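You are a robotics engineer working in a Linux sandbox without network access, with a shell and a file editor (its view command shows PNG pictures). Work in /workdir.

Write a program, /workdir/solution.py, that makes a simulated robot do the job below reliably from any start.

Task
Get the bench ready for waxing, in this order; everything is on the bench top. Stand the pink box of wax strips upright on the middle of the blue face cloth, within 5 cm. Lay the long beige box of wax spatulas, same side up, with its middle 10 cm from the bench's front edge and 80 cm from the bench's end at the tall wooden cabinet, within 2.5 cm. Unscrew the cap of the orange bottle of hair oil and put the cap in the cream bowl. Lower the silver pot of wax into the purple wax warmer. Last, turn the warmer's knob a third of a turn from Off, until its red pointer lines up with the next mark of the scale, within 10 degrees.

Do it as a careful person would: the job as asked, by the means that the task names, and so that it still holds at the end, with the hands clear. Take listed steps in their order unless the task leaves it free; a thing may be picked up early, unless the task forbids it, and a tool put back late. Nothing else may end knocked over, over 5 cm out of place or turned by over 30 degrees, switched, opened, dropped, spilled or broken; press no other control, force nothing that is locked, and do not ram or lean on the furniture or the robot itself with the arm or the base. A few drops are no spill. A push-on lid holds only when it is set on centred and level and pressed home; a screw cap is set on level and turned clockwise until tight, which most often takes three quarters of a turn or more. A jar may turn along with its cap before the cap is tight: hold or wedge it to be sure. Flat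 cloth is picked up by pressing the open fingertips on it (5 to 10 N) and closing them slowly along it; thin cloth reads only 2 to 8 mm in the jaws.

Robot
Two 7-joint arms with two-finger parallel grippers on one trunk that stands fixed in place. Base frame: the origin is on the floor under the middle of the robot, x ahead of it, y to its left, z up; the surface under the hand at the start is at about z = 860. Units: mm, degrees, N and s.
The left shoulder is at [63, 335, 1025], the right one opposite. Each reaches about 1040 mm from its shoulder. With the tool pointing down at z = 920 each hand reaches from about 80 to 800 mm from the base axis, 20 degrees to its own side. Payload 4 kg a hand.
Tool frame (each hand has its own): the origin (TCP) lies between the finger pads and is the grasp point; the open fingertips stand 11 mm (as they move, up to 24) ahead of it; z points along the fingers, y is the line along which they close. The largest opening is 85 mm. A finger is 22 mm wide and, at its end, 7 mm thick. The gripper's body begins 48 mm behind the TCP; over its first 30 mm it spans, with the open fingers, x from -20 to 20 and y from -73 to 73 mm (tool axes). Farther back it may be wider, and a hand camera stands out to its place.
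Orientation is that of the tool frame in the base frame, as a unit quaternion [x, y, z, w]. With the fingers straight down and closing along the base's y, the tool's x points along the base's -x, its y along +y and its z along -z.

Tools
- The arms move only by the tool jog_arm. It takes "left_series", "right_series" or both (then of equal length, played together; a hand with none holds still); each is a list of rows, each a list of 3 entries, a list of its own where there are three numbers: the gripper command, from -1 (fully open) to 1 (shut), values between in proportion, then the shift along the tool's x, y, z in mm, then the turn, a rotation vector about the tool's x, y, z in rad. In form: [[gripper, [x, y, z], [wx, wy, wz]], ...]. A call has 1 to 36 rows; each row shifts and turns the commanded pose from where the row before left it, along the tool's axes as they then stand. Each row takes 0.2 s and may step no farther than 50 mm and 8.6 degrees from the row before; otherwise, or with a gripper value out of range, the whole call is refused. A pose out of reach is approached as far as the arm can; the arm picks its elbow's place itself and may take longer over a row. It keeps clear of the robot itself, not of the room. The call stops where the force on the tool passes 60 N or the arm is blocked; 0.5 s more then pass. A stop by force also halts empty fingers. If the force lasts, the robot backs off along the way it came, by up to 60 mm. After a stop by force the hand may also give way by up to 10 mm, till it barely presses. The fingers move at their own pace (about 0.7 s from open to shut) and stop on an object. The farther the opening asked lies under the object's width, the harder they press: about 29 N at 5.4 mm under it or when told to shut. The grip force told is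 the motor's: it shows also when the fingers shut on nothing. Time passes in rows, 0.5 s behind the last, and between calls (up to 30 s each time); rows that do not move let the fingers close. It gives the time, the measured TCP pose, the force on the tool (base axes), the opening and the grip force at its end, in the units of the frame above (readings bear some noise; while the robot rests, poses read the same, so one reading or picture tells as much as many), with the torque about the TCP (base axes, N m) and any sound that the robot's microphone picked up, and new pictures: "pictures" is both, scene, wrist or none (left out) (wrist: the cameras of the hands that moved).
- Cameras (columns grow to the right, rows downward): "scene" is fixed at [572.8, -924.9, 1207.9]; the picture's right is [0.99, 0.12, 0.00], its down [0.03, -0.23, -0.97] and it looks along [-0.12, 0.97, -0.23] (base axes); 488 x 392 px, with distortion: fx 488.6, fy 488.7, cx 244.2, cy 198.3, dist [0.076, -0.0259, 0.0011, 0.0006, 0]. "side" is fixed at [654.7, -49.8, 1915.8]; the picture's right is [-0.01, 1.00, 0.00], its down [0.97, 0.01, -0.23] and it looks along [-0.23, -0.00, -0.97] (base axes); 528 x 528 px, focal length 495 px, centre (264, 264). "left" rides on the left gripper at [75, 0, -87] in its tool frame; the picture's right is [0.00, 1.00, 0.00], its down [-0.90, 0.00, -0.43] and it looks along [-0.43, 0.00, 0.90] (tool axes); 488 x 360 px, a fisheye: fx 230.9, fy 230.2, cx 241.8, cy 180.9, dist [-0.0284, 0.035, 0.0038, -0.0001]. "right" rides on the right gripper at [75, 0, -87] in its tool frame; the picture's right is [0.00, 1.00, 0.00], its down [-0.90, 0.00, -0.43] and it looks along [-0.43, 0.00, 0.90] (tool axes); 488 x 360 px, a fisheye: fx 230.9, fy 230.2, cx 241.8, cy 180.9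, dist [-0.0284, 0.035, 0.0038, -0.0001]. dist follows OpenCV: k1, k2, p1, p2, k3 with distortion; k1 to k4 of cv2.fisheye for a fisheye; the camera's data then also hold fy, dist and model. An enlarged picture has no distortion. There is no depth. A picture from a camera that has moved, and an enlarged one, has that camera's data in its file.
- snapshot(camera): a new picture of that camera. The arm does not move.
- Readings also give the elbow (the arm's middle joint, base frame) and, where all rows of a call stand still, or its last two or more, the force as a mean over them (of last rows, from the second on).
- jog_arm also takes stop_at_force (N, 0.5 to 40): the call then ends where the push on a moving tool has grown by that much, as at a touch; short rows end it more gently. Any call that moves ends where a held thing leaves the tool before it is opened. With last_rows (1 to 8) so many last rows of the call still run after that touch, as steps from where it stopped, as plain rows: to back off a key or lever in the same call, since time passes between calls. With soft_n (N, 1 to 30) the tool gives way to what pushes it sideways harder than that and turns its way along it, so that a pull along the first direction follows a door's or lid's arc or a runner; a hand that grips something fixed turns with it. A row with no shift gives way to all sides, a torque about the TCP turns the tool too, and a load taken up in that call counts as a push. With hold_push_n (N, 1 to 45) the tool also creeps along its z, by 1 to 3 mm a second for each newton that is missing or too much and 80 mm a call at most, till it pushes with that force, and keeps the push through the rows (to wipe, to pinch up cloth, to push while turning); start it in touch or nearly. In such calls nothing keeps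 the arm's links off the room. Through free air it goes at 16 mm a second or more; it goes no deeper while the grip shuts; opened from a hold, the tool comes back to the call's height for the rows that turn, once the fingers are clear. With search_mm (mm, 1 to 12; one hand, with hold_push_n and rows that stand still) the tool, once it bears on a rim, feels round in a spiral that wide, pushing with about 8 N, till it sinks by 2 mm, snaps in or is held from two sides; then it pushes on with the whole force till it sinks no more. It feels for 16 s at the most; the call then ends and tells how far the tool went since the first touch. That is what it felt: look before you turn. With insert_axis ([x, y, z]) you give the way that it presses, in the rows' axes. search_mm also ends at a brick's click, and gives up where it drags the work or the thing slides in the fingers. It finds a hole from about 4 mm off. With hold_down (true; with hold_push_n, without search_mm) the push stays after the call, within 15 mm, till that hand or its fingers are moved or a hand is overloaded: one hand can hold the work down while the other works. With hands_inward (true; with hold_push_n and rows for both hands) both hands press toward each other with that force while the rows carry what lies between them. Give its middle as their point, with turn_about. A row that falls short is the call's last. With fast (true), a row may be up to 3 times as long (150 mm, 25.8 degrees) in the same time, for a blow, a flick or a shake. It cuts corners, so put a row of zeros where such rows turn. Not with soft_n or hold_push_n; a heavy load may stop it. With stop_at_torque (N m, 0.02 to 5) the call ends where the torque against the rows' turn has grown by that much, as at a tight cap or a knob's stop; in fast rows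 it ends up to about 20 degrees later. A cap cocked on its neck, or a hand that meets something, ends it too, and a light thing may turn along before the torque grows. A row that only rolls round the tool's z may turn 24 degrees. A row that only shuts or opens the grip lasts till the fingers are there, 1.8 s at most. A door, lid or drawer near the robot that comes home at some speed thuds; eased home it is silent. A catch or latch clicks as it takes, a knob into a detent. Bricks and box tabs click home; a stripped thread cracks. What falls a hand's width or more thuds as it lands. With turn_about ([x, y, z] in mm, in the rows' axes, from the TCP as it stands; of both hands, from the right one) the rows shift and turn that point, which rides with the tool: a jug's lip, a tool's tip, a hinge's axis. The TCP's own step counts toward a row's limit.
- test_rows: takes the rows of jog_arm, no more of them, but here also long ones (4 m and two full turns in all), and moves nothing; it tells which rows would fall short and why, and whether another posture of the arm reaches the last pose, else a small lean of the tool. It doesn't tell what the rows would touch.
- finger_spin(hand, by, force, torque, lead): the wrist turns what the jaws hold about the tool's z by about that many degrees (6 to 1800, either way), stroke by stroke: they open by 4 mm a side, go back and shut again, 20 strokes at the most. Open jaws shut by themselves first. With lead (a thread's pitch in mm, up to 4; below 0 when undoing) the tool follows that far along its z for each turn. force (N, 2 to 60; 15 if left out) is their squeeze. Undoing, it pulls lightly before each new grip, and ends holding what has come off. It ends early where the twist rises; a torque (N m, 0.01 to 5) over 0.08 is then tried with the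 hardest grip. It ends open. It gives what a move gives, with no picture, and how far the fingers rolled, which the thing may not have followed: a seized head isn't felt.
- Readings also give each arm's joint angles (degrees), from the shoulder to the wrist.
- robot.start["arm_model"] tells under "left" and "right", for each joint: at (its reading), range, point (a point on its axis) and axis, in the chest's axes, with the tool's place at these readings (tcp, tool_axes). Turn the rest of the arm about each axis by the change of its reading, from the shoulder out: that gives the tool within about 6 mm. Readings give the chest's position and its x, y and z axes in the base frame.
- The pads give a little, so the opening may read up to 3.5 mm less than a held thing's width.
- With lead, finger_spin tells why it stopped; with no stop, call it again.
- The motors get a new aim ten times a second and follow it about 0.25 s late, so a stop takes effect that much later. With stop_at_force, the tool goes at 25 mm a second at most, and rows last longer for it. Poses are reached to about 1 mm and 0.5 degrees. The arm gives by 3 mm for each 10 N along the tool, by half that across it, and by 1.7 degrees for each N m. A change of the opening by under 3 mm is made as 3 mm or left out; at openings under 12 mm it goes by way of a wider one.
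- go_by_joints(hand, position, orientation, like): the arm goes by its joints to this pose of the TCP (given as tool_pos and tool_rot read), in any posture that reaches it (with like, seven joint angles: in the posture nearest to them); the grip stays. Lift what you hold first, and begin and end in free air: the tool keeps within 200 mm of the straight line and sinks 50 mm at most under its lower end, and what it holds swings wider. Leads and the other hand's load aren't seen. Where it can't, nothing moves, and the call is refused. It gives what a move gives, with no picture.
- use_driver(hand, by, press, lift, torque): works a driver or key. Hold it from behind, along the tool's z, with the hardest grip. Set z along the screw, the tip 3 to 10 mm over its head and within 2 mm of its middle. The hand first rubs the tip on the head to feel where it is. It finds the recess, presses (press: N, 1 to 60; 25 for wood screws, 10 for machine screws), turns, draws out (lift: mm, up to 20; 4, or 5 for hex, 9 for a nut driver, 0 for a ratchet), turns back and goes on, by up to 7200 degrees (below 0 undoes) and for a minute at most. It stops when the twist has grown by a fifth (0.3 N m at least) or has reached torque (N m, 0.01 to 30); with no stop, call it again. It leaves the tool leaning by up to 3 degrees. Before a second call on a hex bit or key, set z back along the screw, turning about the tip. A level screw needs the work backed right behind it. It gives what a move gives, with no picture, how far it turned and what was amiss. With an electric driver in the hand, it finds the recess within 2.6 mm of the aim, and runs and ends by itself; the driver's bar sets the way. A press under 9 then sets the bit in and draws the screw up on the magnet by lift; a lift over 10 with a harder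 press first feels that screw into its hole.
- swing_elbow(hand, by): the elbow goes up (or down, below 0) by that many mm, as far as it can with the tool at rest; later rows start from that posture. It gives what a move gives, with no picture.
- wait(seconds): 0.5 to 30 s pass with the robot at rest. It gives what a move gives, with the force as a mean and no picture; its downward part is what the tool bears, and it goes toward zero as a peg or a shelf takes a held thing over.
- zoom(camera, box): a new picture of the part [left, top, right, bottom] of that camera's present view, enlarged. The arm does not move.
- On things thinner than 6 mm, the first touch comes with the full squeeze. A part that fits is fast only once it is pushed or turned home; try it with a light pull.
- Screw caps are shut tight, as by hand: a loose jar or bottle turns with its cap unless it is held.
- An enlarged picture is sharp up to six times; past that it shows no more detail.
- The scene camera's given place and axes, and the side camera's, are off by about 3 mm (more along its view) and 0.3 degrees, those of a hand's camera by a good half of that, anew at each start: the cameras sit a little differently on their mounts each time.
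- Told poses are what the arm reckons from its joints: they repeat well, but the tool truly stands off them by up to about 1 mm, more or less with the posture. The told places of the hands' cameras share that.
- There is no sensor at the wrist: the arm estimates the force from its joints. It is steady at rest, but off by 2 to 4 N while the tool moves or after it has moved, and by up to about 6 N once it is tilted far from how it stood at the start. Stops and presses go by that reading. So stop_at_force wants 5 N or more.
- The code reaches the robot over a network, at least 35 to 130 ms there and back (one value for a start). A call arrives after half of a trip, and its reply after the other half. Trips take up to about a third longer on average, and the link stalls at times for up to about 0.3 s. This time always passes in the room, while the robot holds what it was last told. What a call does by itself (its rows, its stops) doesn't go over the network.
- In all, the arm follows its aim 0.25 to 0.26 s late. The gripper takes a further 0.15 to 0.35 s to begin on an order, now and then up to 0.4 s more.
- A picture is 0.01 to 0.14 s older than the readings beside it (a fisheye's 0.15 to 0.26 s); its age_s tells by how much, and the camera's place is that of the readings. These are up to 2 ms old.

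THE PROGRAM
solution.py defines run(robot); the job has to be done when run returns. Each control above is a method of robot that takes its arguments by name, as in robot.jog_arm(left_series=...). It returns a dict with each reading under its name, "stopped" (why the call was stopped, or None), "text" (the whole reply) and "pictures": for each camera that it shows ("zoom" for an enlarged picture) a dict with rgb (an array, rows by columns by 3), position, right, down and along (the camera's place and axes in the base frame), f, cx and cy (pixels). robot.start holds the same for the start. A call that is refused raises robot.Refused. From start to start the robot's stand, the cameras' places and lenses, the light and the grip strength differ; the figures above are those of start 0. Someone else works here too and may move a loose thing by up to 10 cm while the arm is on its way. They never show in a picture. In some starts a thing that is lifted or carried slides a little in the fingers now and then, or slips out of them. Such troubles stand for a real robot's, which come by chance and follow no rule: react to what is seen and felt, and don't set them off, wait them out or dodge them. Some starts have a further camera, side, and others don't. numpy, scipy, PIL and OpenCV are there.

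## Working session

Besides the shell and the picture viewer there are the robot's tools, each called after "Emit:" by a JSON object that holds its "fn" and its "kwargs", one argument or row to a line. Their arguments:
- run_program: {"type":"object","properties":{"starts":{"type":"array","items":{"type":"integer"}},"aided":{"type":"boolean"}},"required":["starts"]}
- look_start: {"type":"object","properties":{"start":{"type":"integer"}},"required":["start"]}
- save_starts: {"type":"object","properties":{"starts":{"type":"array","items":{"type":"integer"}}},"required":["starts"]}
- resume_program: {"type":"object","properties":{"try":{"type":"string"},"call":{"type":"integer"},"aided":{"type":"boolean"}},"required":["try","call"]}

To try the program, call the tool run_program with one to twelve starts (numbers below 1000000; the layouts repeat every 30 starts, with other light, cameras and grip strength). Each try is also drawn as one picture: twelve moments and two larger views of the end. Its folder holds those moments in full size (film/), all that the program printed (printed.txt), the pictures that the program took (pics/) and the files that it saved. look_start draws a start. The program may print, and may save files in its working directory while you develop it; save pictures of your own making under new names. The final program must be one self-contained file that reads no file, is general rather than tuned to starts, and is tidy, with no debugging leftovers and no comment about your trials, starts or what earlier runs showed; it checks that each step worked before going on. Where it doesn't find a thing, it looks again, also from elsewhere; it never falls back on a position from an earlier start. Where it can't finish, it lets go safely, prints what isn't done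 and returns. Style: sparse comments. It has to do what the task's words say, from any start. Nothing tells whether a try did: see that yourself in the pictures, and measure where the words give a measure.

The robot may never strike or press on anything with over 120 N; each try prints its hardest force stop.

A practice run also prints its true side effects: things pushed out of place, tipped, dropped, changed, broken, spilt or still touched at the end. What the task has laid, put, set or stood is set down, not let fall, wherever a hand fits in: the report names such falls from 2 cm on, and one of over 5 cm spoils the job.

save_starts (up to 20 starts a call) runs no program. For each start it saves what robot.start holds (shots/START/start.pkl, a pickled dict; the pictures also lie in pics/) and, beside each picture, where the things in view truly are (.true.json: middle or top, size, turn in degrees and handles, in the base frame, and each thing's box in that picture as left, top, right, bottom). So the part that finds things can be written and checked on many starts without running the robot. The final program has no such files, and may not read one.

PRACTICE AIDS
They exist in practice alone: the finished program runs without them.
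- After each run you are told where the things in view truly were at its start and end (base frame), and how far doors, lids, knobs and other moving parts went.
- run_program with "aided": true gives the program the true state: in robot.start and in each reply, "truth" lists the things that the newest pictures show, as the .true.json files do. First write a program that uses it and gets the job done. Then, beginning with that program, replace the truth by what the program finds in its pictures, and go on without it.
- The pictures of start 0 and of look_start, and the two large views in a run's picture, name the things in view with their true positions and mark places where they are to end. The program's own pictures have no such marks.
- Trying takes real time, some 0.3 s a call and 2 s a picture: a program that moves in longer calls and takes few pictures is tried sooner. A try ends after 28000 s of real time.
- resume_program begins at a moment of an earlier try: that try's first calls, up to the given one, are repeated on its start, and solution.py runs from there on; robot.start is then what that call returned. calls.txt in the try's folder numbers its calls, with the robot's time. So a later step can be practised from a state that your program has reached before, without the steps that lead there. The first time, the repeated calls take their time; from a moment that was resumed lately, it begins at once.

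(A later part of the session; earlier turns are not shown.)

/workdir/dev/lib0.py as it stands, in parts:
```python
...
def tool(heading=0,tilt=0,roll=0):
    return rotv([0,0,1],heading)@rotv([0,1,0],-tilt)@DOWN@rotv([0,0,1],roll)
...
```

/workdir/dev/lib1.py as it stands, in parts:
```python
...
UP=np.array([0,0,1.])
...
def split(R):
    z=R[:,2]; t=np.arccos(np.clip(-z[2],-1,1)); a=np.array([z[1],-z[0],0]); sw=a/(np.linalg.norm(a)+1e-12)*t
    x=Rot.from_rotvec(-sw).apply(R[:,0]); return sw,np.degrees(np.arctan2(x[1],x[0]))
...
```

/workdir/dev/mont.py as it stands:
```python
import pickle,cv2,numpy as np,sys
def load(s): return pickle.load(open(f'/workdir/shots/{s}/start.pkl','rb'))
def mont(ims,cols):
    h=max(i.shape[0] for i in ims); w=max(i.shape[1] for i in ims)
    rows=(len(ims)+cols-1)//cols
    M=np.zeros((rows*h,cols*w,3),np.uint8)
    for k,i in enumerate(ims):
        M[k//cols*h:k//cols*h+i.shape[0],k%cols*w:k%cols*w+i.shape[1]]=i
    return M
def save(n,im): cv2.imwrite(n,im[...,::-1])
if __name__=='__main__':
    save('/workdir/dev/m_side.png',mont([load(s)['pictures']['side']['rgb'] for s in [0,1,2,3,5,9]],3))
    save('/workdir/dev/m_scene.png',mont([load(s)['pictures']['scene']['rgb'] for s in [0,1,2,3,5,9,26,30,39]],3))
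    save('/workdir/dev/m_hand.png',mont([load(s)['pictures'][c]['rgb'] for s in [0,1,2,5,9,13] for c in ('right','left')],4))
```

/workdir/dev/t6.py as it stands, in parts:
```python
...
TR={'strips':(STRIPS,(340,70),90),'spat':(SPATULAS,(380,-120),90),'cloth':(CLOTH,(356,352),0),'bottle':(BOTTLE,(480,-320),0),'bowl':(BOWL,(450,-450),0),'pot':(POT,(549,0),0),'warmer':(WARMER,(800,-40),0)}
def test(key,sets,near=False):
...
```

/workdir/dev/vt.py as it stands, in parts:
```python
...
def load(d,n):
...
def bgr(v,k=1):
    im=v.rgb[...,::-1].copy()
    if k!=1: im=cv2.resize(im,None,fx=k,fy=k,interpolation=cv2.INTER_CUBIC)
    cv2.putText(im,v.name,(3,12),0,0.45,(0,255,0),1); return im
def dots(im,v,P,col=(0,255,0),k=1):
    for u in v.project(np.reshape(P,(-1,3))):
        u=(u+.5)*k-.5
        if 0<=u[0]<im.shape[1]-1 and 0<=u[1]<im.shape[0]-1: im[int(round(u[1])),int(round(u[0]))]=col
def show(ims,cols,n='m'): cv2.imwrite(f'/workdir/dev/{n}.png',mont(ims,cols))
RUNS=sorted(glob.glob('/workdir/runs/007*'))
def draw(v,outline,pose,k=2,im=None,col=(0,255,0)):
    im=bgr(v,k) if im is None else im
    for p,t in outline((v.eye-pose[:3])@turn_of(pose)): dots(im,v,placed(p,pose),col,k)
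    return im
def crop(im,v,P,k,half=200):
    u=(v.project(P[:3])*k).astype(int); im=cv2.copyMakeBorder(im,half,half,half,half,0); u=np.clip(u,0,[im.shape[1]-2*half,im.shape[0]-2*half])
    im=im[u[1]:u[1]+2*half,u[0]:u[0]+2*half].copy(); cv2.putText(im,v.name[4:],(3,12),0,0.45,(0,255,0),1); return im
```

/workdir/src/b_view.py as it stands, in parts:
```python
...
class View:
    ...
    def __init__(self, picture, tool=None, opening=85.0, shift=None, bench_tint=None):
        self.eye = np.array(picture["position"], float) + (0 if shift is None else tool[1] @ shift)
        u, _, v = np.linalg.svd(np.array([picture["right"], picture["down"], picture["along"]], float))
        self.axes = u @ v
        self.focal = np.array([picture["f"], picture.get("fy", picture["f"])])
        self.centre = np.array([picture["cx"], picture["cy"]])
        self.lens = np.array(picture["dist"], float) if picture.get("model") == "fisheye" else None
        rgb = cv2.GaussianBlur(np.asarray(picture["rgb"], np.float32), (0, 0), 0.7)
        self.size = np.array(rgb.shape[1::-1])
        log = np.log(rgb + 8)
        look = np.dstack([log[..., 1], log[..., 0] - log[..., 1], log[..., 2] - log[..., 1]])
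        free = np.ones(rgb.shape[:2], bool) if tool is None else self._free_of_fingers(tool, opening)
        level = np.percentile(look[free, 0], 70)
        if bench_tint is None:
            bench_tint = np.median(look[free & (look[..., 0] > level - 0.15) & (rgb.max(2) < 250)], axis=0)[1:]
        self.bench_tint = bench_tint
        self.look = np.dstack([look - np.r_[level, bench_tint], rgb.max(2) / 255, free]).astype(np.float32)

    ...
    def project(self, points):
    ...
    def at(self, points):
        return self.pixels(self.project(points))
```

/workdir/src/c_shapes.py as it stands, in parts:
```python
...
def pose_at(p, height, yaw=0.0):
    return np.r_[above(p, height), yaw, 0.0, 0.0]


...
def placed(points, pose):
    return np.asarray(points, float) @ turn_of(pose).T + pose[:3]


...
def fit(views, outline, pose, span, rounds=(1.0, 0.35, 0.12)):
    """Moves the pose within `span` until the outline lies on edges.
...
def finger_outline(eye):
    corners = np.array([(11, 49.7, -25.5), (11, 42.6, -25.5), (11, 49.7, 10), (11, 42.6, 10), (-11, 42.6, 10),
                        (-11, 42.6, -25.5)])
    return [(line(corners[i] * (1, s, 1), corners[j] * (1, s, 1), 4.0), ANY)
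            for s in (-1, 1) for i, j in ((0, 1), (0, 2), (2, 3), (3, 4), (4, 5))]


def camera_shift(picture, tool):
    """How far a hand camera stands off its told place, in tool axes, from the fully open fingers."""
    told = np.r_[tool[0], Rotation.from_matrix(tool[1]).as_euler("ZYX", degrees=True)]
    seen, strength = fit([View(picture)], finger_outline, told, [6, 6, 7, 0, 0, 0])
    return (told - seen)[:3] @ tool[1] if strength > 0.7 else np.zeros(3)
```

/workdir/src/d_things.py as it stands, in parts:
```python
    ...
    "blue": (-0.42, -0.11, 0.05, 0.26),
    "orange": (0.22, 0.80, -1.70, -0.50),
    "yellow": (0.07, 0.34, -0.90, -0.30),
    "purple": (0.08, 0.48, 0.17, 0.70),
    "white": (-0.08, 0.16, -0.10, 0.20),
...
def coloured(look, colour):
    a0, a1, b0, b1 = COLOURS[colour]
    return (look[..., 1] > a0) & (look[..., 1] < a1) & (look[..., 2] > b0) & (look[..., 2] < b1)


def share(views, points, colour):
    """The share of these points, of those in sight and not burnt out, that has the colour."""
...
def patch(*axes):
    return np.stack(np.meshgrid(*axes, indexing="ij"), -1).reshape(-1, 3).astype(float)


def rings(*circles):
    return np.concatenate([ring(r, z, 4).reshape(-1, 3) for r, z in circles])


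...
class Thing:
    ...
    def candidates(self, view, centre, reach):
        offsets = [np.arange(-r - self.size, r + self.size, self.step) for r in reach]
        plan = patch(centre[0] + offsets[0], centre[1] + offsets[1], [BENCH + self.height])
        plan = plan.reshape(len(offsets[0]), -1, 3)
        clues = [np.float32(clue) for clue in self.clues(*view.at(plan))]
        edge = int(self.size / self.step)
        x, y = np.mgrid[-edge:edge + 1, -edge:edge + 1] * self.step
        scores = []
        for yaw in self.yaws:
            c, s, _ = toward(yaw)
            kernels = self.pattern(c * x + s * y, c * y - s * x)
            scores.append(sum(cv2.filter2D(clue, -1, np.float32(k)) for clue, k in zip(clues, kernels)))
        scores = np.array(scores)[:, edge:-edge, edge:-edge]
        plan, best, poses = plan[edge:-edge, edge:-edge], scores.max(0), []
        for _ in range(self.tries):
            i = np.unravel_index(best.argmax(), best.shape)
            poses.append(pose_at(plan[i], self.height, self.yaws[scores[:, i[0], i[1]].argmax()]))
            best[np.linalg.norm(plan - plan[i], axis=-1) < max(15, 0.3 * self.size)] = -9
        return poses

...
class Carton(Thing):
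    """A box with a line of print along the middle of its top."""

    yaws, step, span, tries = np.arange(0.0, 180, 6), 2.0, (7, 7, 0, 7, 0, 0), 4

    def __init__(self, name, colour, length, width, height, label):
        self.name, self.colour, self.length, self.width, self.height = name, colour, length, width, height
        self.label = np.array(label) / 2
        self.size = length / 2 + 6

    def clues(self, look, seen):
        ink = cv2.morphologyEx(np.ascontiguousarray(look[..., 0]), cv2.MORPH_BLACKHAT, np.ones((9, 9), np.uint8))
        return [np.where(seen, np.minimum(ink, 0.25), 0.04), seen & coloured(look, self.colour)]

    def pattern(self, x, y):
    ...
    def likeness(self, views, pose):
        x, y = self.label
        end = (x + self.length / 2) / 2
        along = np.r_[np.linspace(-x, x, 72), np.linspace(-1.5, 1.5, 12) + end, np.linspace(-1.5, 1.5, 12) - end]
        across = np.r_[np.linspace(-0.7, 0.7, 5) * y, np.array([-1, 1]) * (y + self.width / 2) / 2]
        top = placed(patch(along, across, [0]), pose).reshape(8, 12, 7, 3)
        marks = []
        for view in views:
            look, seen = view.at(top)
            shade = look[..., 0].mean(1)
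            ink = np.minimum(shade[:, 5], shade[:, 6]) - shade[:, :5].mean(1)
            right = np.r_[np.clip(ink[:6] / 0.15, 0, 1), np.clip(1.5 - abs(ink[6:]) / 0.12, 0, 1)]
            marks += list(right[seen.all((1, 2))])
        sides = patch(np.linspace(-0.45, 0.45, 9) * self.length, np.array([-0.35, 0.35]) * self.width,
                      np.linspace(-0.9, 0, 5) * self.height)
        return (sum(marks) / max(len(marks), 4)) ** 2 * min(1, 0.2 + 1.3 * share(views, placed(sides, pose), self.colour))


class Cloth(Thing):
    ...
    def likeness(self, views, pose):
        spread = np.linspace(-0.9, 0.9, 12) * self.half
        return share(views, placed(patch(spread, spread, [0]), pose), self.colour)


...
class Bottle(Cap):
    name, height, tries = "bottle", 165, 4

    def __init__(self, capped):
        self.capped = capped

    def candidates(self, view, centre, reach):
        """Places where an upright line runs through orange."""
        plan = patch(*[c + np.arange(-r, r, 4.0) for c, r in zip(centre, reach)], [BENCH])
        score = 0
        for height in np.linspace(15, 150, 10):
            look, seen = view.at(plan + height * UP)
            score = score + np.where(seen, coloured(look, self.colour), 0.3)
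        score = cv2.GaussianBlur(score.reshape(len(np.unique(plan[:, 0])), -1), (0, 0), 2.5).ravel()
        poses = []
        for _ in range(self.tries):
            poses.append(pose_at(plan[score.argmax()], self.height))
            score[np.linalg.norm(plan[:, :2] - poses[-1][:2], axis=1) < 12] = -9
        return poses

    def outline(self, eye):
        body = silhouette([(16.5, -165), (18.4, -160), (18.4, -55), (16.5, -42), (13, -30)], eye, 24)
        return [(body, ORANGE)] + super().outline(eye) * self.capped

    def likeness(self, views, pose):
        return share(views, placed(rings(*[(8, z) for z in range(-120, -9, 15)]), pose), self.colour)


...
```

```bash
cd /workdir; python3 - <<'E'
s=open('src/b_view.py').read()
s=s.replace('self.centre = np.array([picture["cx"], picture["cy"]])','self.centre = np.array([picture["cx"], picture["cy"]]) - 0.5')
open('src/b_view.py','w').write(s)
s=open('src/d_things.py').read()
s=s.replace('''        for height in np.linspace(15, 150, 10):
            look, seen = view.at(plan + height * UP)
            score = score + np.where(seen, coloured(look, self.colour), 0.3)
''','''        for height, weight in [(h, 1) for h in np.linspace(10, 160, 11)] + [(185, -2), (205, -2), (-45, -2)]:
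            look, seen = view.at(plan + height * UP)
            score = score + weight * np.where(seen, coloured(look, self.colour), 0.3)
''').replace('name, height, tries = "bottle", 165, 4','name, height, tries, span = "bottle", 165, 6, (14, 14, 0, 0, 0, 0)')
open('src/d_things.py','w').write(s)
E
cat > dev/t7.py <<'E'
exec(open('/workdir/dev/t6.py').read().split("if __name__")[0])
R=[]
for s in range(40):
    S=pickle.load(open(f'/workdir/shots/{s}/start.pkl','rb'))
    for h in (LEFT,RIGHT): R.append(camera_shift(S['pictures'][h],(np.array(S[h+'_tool_pos']),Rotation.from_quat(S[h+'_tool_rot']).as_matrix())))
print(np.mean(R,0),np.std(R,0),(np.abs(R).sum(1)==0).sum())
test('bottle',['surveyL','surveyR']); test('bottle',['bottle_above','hold_pre0','hold_in','cap_held','cap_held_z','spat_set'],True)
test('pot',['surveyL','surveyR','pot_pre0','pot_pre0_z']); test('spat',['spat_hover0'],True); test('strips',['strips_hover0'],True)
ims=[]
for r,n,key,k in [(4,'strips_hover0','strips',2),(0,'strips_down','strips',1.5),(0,'spat_down','spat',1.2),(1,'hold_pre0','bottle',2),(1,'cap_held_z','bottle',1),(1,'bottle_above','bottle',3)]:
    v=load(RUNS[r],n); th,p,yaw=TR[key]; tp=pose_at(v.off+[*p,0],th.height,yaw)
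    q,s=fit([v],th.outline,tp,th.span); print(n,q-tp,s,th.likeness([v],q),[np.round(c-tp)[[0,1,3]] for c in th.candidates(v,tp,(130,130))])
    ims.append(crop(draw(v,th.outline,q,k),v,q-[0,0,30,0,0,0],k,240))
show(ims,3)
E
python3 dev/t7.py
```

```text
[0.35 0.16 0.45] [1.24 1.18 1.78] 0
bottle surveyL (3.2,-3.2,0|0.55) (0.8,-6.8,0|0.55) (14.8,-93.3,0|0.64) (27.4,-85.9,0|0.75) (2.5,-6.0,0|0.60) (1.8,-2.5,0|0.60) 0.3s
bottle surveyR (5.0,0.4,0|0.61) (12.0,-3.8,0|0.57) (8.8,-6.2,0|0.47) (4.5,-2.8,0|0.55) (3.0,0.9,0|0.63) (3.2,-1.2,0|0.61) 0.3s
bottle bottle_above (-0.7,20.5,0|0.47) (-0.4,20.7,0|0.41) (-0.2,23.2,0|0.44) (-2.2,20.9,0|0.50) (-0.3,19.7,0|0.38) (-1.7,18.7,0|0.48) 0.2s
bottle hold_pre0 (2.5,-15.9,0|0.55) (-1.1,-21.1,0|0.48) (-0.1,-36.1,0|0.48) (0.9,-23.2,0|0.51) (0.2,-19.9,0|0.49) (-11.4,-121.7,0|0.42) 0.2s
bottle hold_in (-11.6,-98.4,0|0.50) (-13.0,-91.2,0|0.40) (-14.5,-121.1,0|0.50) (-12.2,-100.6,0|0.51) (-13.2,-121.3,0|0.40) (-16.2,-94.9,0|0.54) 0.1s
bottle cap_held (-1.4,21.9,0|0.39) (-1.1,23.8,0|0.44) (0.1,22.4,0|0.40) (-2.5,15.0,0|0.42) (-0.6,16.8,0|0.39) (-0.2,22.5,0|0.41) 0.2s
bottle cap_held_z (-1.0,-1.8,0|0.27) (0.2,-0.4,0|0.28) (-0.2,1.1,0|0.26) (-2.9,-1.9,0|0.28) (-0.4,-1.0,0|0.26) (0.4,0.0,0|0.27) 0.2s
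bottle spat_set (1.1,-0.7,0|0.68) (0.7,-0.8,0|0.69) (2.0,-0.7,0|0.70) (-0.5,0.1,0|0.71) (0.7,-0.6,0|0.70) (0.4,-0.2,0|0.69) 0.2s
pot surveyL (1.6,1.9,0|0.83) (3.0,-2.4,0|0.85) (2.3,-0.1,0|0.85) (-0.6,0.7,0|0.83) (0.9,0.6,0|0.83) (0.5,2.6,0|0.86) 0.1s
pot surveyR (4.3,-1.0,0|0.78) (0.6,-1.8,0|0.84) (2.6,0.7,0|0.83) (0.5,-2.2,0|0.83) (-0.8,-4.2,0|0.79) (-1.4,-2.0,0|0.82) 0.1s
pot pot_pre0 (1.3,-0.2,0|0.85) (1.2,-0.8,0|0.87) (0.2,0.5,0|0.87) (-0.1,0.0,0|0.84) (0.9,-0.9,0|0.87) (0.9,-0.6,0|0.84) 0.1s
pot pot_pre0_z (0.8,-0.0,0|0.86) (0.8,-0.5,0|0.86) (-0.4,0.8,0|0.86) (0.2,0.7,0|0.86) (0.5,-0.1,0|0.87) (1.4,-0.3,0|0.83) 0.1s
spat spat_hover0 (0.2,2.1,0|0.73) (0.2,0.4,-0|0.72) (0.6,2.0,-0|0.75) (-1.5,0.9,-0|0.74) (-0.5,0.4,-0|0.75) (-0.6,0.9,-0|0.74) 0.3s
strips strips_hover0 (0.7,1.0,0|0.73) (0.6,-2.8,-0|0.73) (0.7,-1.3,0|0.73) (-0.1,-0.1,-0|0.72) (-78.6,-4.4,-0|0.17) (0.6,0.1,0|0.75) 0.3s
strips_hover0 [ 0.06 -0.54  0.   -0.09  0.    0.  ] 0.7255936861038208 1.0 [array([-81., -37.,   0.]), array([-81., -13.,   0.]), array([-81.,   3.,   0.]), array([-81., -53.,   0.])]
strips_down [0.45 0.23 0.   0.26 0.   0.  ] 0.7263702154159546 0.6944444 [array([-41., -57.,   6.]), array([-41., -73.,   0.]), array([1., 1., 0.]), array([-95., -27.,  60.])]
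spat_down [-0.85  0.44  0.    0.35  0.    0.  ] 0.5825680494308472 0.25 [array([ 22.,  30., -12.]), array([ 8.,  0., 12.]), array([-8., 88., 72.]), array([-2., 38., 12.])]
hold_pre0 [-1.16 -3.4   0.    0.    0.    0.  ] 0.7980011701583862 0.6666666666666666 [array([ -14., -122.,    0.]), array([ -14., -110.,    0.]), array([ -6., -58.,   0.]), array([ -6., -46.,   0.]), array([-10., -70.,   0.]), array([-14., -98.,   0.])]
cap_held_z [ 0.68 -0.35  0.    0.    0.    0.  ] 0.5084697604179382 0.5625 [array([-2., 22.,  0.]), array([-2., 10.,  0.]), array([-2., 34.,  0.]), array([10., 26.,  0.]), array([ 2., 46.,  0.]), array([ 2., 62.,  0.])]
bottle_above [ 0.58 -0.8   0.    0.    0.    0.  ] 0.6452695727348328 0.4427083333333333 [array([ 2., 38.,  0.]), array([ 2., 50.,  0.]), array([ 2., 26.,  0.]), array([ 2., 14.,  0.]), array([-10.,  42.,   0.]), array([-10.,  30.,   0.])]
```

View /workdir/dev/m.png

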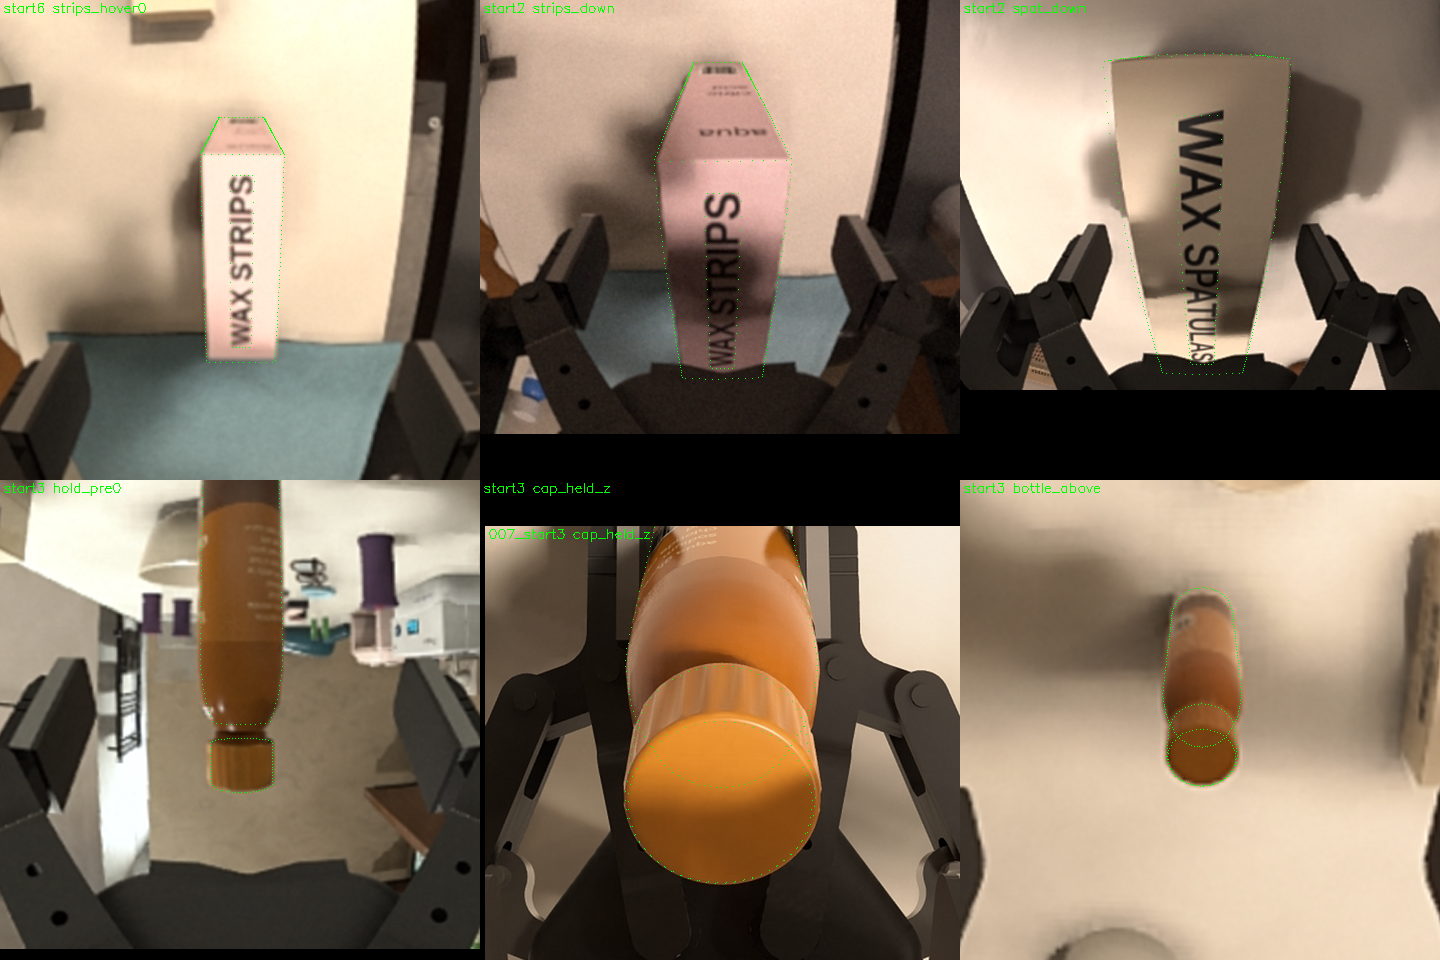

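```bash
cd /workdir; python3 - <<'E'
s=open('src/d_things.py').read()
s=s.replace('''    "orange": (0.22, 0.80, -1.70, -0.50),
''','''    "orange": (0.22, 0.80, -1.70, -0.50),
    "amber": (0.14, 0.90, -1.70, -0.13),
''')
s=s.replace('''name, height, tries, span = "bottle", 165, 6, (14, 14, 0, 0, 0, 0)''','''name, colour, height, tries, span = "bottle", "amber", 165, 5, (14, 14, 0, 0, 0, 0)''')
s=s.replace('''        return share(views, placed(rings(*[(8, z) for z in range(-120, -9, 15)]), pose), self.colour)''','''        body = share(views, placed(rings(*[(8, z) for z in range(-150, -9, 20)]), pose), self.colour)
        return body * (0.5 + 0.5 * share(views, placed(rings((6, -12), (6, -40)), pose), "orange"))''')
s=s.replace('''        return [np.where(seen, np.minimum(ink, 0.25), 0.04), seen & coloured(look, self.colour)]''','''        return [np.where(seen, np.minimum(ink, 0.25), 0.04),
                seen * (coloured(look, self.colour) + 4 * np.clip(look[..., 0] + 0.8, -0.5, 0))]''')
s=s.replace("2.0, (7, 7, 0, 7, 0, 0), 4","2.0, (7, 7, 0, 7, 0, 0), 6").replace("< max(15, 0.3 * self.size)","< max(15, 0.35 * self.size)")
s=s.replace('''        return (sum(marks) / max(len(marks), 4)) ** 2 * min(1, 0.2 + 1.3 * share(views, placed(sides, pose), self.colour))''','''        colour = share(views, placed(sides, pose), self.colour)
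        self.dbg = np.array(marks), colour
        return (sum(marks) / max(len(marks), 4)) ** 2 * min(1, 0.3 + 1.4 * colour)''')
open('src/d_things.py','w').write(s)
s=open('src/c_shapes.py').read()
s=s.replace("return (told - seen)[:3] @ tool[1] if","return (told - seen)[:3] @ tool[1] if")
s=s.replace("[(11, 49.7, -25.5), (11, 42.6, -25.5), (11, 49.7, 10), (11, 42.6, 10), (-11, 42.6, 10),\n                        (-11, 42.6, -25.5)]","[(11, 49.5, -26), (11, 42.5, -26), (11, 49.5, 9.6), (11, 42.5, 9.6), (-11, 42.5, 9.6),\n                        (-11, 42.5, -26)]")
open('src/c_shapes.py','w').write(s)
E
cat > dev/t7.py <<'E'
exec(open('/workdir/dev/t6.py').read().split("if __name__")[0])
R=[]
for s in range(40):
    S=pickle.load(open(f'/workdir/shots/{s}/start.pkl','rb'))
    for h in (LEFT,RIGHT): R.append(camera_shift(S['pictures'][h],(np.array(S[h+'_tool_pos']),Rotation.from_quat(S[h+'_tool_rot']).as_matrix())))
print(np.mean(R,0),np.std(R,0),(np.abs(R).sum(1)==0).sum())
test('bottle',['surveyL','surveyR']); test('bottle',['bottle_above','hold_pre0','hold_in','cap_held','cap_held_z','spat_set'],True)
test('spat',['spat_hover0','spat_down'],True); test('strips',['strips_hover0','strips_down'],True)
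for n,key in [('spat_down','spat'),('strips_down','strips'),('spat_hover0','spat'),('strips_hover0','strips')]:
  for r in RUNS:
    v=load(r,n); th,p,yaw=TR[key]; tp=pose_at(v.off+[*p,0],th.height,yaw)
    q,s=fit([v],th.outline,tp,th.span); l=th.likeness([v],q); print(n,r[-1],(q-tp)[[0,1,3]],round(s,2),round(l,2),th.dbg[0],round(th.dbg[1],2))
E
python3 dev/t7.py
```

```text
[0.12 0.15 0.26] [1.23 1.19 1.74] 0
bottle surveyL (3.6,-4.4,0|0.79) (0.2,-6.4,0|0.78) (0.8,-5.8,0|0.70) (-0.2,-3.7,0|0.75) (2.3,-5.5,0|0.76) (1.4,0.9,0|0.79) 0.3s
bottle surveyR (3.9,0.6,0|0.71) (2.0,-1.8,0|0.68) (2.8,-1.4,0|0.62) (4.3,-2.7,0|0.72) (2.9,0.6,0|0.72) (2.8,-1.1,0|0.70) 0.3s
bottle bottle_above (-0.4,1.5,0|0.61) (0.3,-0.4,0|0.62) (0.2,4.5,0|0.58) (-1.8,0.5,0|0.65) (0.3,-0.8,0|0.65) (-1.1,1.8,0|0.62) 0.2s
bottle hold_pre0 (2.0,-2.5,0|0.77) (-1.3,-3.2,0|0.79) (0.1,-1.6,0|0.72) (0.3,-6.6,0|0.78) (-0.1,-6.5,0|0.78) (-0.6,0.3,0|0.77) 0.1s
bottle hold_in (-22.0,-159.4,0|0.39) (-24.3,-165.8,0|0.26) (-15.0,-131.4,0|0.37) (-11.4,-132.4,0|0.38) (-14.3,-134.0,0|0.32) (-26.0,-151.6,0|0.43) 0.1s
bottle cap_held (-1.9,-0.3,0|0.54) (-1.1,0.7,0|0.53) (-1.0,2.6,0|0.52) (-5.0,-1.3,0|0.50) (1.4,-1.0,0|0.48) (-0.7,1.9,0|0.52) 0.2s
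bottle cap_held_z (-1.4,-1.2,0|0.42) (0.4,-0.0,0|0.43) (0.4,1.3,0|0.38) (-2.9,-1.5,0|0.42) (-0.4,-0.9,0|0.42) (0.3,0.5,0|0.42) 0.2s
bottle spat_set (1.4,-1.1,0|0.72) (0.9,-1.2,0|0.73) (2.4,-0.8,0|0.71) (-0.4,-0.4,0|0.74) (0.9,-0.9,0|0.73) (0.5,-0.8,0|0.72) 0.2s
spat spat_hover0 (0.2,1.5,0|0.73) (-0.0,0.1,-0|0.73) (0.6,1.8,-0|0.75) (-1.6,0.6,-0|0.74) (-0.6,0.5,0|0.75) (-0.6,0.8,0|0.74) 0.4s
spat spat_down (12.8,-23.3,26|0.16) (-0.1,0.7,0|0.48) (-0.5,49.4,-0|0.19) (9.5,-10.0,-25|0.06) (-0.5,0.1,-0|0.45) (0.1,0.6,0|0.48) 0.4s
strips strips_hover0 (0.7,1.1,0|0.73) (0.7,-2.4,-0|0.73) (1.1,-1.0,-0|0.73) (-0.2,0.2,0|0.71) (0.3,-0.1,-0|0.73) (0.6,0.5,-0|0.75) 0.4s
strips strips_down (0.6,0.6,0|0.51) (0.6,-1.4,-0|0.51) (0.5,-0.7,-0|0.45) (0.3,0.3,-0|0.49) (0.4,-0.4,-0|0.49) (0.3,-0.4,0|0.51) 0.3s
spat_down 2 [-0.44 -0.11 -0.36] 0.59 0.25 [0.   0.   1.   1.   1.   0.01] 1.0
spat_down 3 [-0.09  0.71  0.1 ] 0.75 0.64 [1. 1. 1. 1. 0.] 1.0
spat_down 4 [-0.58  0.45 -0.11] 0.7 0.64 [0. 1. 1. 1. 1.] 1.0
spat_down 5 [ -4.76 -10.66  -0.67] 0.39 0.06 [0.   1.   0.25 0.   0.  ] 0.92
spat_down 6 [-0.47  0.01  0.1 ] 0.7 0.64 [1. 1. 1. 1. 0.] 1.0
spat_down 7 [0.11 0.69 0.26] 0.75 0.64 [0. 1. 1. 1. 1.] 1.0
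strips_down 2 [0.52 0.58 0.34] 0.73 0.69 [1. 1. 1. 1. 1. 0.] 0.93
strips_down 3 [ 0.58 -1.36 -0.31] 0.73 0.69 [1. 1. 1. 1. 1. 0.] 0.84
strips_down 4 [ 0.55 -0.63 -0.15] 0.71 0.64 [1. 1. 1. 1. 0.] 0.99
strips_down 5 [ 0.14  0.36 -0.01] 0.7 0.69 [1. 1. 1. 1. 1. 0.] 0.85
strips_down 6 [ 0.29 -0.44 -0.32] 0.7 0.69 [1. 1. 1. 1. 1. 0.] 0.8
strips_down 7 [ 0.18 -0.32  0.32] 0.74 0.69 [1. 1. 1. 1. 1. 0.] 0.91
spat_hover0 2 [0.06 1.78 0.23] 0.73 1.0 [1. 1. 1. 1. 1. 1. 1. 1.] 0.92
spat_hover0 3 [-0.08  0.22 -0.45] 0.73 1.0 [1. 1. 1. 1. 1. 1. 1. 1.] 1.0
spat_hover0 4 [ 0.6   1.91 -0.34] 0.75 1.0 [1. 1. 1. 1. 1. 1. 1. 1.] 0.92
spat_hover0 5 [-1.46  0.62 -0.04] 0.74 1.0 [1. 1. 1. 1. 1. 1. 1. 1.] 1.0
spat_hover0 6 [-0.55  0.43 -0.11] 0.75 1.0 [1. 1. 1. 1. 1. 1. 1. 1.] 1.0
spat_hover0 7 [-0.65  0.54  0.08] 0.74 1.0 [1. 1. 1. 1. 1. 1. 1. 1.] 1.0
strips_hover0 2 [0.77 1.18 0.26] 0.73 1.0 [1. 1. 1. 1. 1. 1. 1. 1.] 1.0
strips_hover0 3 [ 0.63 -2.43 -0.13] 0.73 1.0 [1. 1. 1. 1. 1. 1. 1. 1.] 0.85
strips_hover0 4 [ 1.   -1.04 -0.38] 0.73 1.0 [1. 1. 1. 1. 1. 1. 1. 1.] 0.78
strips_hover0 5 [-0.18  0.16 -0.02] 0.72 0.99 [1.   1.   1.   1.   1.   1.   0.96 1.  ] 1.0
strips_hover0 6 [ 0.23 -0.28 -0.02] 0.73 1.0 [1. 1. 1. 1. 1. 1. 1. 1.] 0.8
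strips_hover0 7 [ 0.62  0.41 -0.11] 0.75 1.0 [1. 1. 1. 1. 1. 1. 1. 1.] 0.82
```

```bash
cd /workdir; cat > dev/t8.py <<'E'
exec(open('/workdir/dev/t6.py').read().split("if __name__")[0])
ims=[]
for n,key,r in [('spat_down','spat',0),('spat_down','spat',1),('strips_down','strips',1)]:
    v=load(RUNS[r],n); th,p,yaw=TR[key]; tp=pose_at(v.off+[*p,0],th.height,yaw); self=th
    x, y = self.label
    end = (x + self.length / 2) / 2
    along = np.r_[np.linspace(-x, x, 72), np.linspace(-1.5, 1.5, 12) + end, np.linspace(-1.5, 1.5, 12) - end]
    across = np.r_[np.linspace(-0.7, 0.7, 5) * y, np.array([-1, 1]) * (y + self.width / 2) / 2]
    top = placed(patch(along, across, [0]), tp).reshape(8, 12, 7, 3)
    look,seen=v.at(top); print(look[...,0].mean(1),seen.all((1,2)))
    im=bgr(v); c,_=cv2.findContours((v.look[...,4]>0).astype(np.uint8),cv2.RETR_LIST,cv2.CHAIN_APPROX_NONE); cv2.drawContours(im,c,-1,(0,0,255),1); dots(im,v,top); ims.append(im)
show(ims,3)
E
python3 dev/t8.py
```

```text
[[-0.57 -0.3  -0.36 -0.46 -0.62 -0.79 -0.75]
 [-0.31 -0.23 -0.14 -0.19 -0.3  -0.47  0.13]
 [-1.16 -0.65 -0.45 -0.56 -0.35 -1.15 -0.1 ]
 [-1.78 -1.2  -1.53 -1.21 -1.3  -0.84 -0.68]
 [-0.9  -0.98 -0.92 -1.01 -1.07 -0.6  -0.32]
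 [-1.28 -1.2  -1.03 -1.18 -0.81 -0.57 -0.01]
 [-0.43 -0.4  -0.38 -0.36 -0.34 -0.56 -0.28]
 [-1.85 -1.83 -1.83 -1.8  -1.8  -1.87 -1.76]] [False  True  True  True  True  True  True False]
[[-1.42 -1.33 -1.2  -1.34 -1.18 -1.6  -1.45]
 [-0.87 -0.84 -0.8  -0.79 -1.14 -0.67 -0.44]
 [-1.81 -1.45 -1.44 -1.63 -1.32 -0.93 -0.92]
 [-1.72 -1.16 -1.59 -1.16 -1.46 -0.79 -0.81]
 [-0.96 -1.03 -0.98 -1.11 -1.12 -0.68 -0.41]
 [-1.13 -1.01 -0.9  -1.02 -0.67 -0.58  0.02]
 [-0.03 -0.    0.01  0.03  0.04 -0.35  0.07]
 [-1.83 -1.81 -1.83 -1.83 -1.83 -1.88 -1.77]] [False False  True  True  True  True  True False]
[[-0.61 -0.59 -0.72 -0.39 -0.49 -0.18 -0.05]
 [-1.5  -1.55 -1.6  -1.46 -1.36 -0.97 -0.77]
 [-1.46 -1.42 -1.56 -1.51 -1.46 -1.11 -0.99]
 [-1.43 -1.56 -1.4  -1.45 -1.39 -0.96 -1.04]
 [-1.17 -1.06 -1.2  -1.17 -0.98 -0.77 -0.72]
 [-1.02 -1.03 -1.06 -1.06 -0.83 -0.7  -0.67]
 [-1.17 -0.98 -0.95 -0.95 -1.03 -1.65 -1.67]
 [-0.01  0.03  0.05  0.06  0.05 -0.3   0.06]] [ True  True  True  True  True False False  True]
```

View /workdir/dev/m.png

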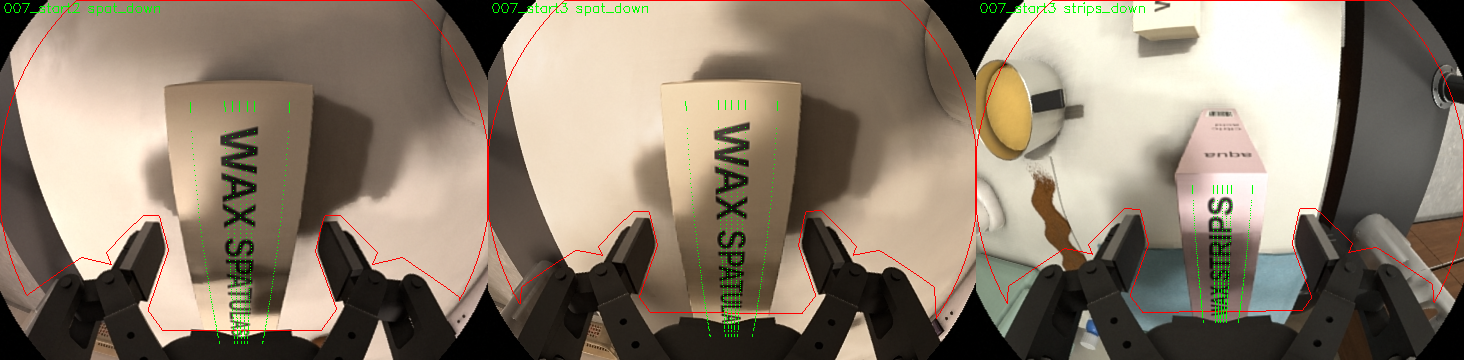

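```bash
cd /workdir; python3 - <<'E'
s=open('src/d_things.py').read()
s=s.replace('''            shade = look[..., 0].mean(1)
            ink = np.minimum(shade[:, 5], shade[:, 6]) - shade[:, :5].mean(1)
            right = np.r_[np.clip(ink[:6] / 0.15, 0, 1), np.clip(1.5 - abs(ink[6:]) / 0.12, 0, 1)]
''','''            shade, grain = look[..., 0].mean(1), np.abs(np.diff(look[..., 0], axis=1)).mean(1)
            ink = np.maximum(shade[:, 5:].min(1) - shade[:, :5].mean(1), grain[:, :5].mean(1) - grain[:, 5:].max(1))
            right = np.clip(np.r_[ink[:6] / 0.15, 1.5 - ink[6:] / 0.12], 0, 1)
''')
open('src/d_things.py','w').write(s)
E
cat > dev/t8.py <<'E'
exec(open('/workdir/dev/vt.py').read())
ims=[]
for r in RUNS:
  for n in ['surveyL','cloth']:
    v=load(r,n); a=np.arange(0,720,2.); P=v.off+np.stack([800-a[:,None]+0*a,750-a[None]+0*a[:,None],860+0*a*a[:,None]],-1)
    u=v.project(P).astype(np.float32); im=cv2.remap(v.rgb[...,::-1].copy(),u,None,cv2.INTER_CUBIC); im[::10,125]=(0,0,255); im[290,::10]=(0,0,255); ims.append(im)
show(ims,4)
E
python3 dev/t8.py
```

```text
(no output)
```

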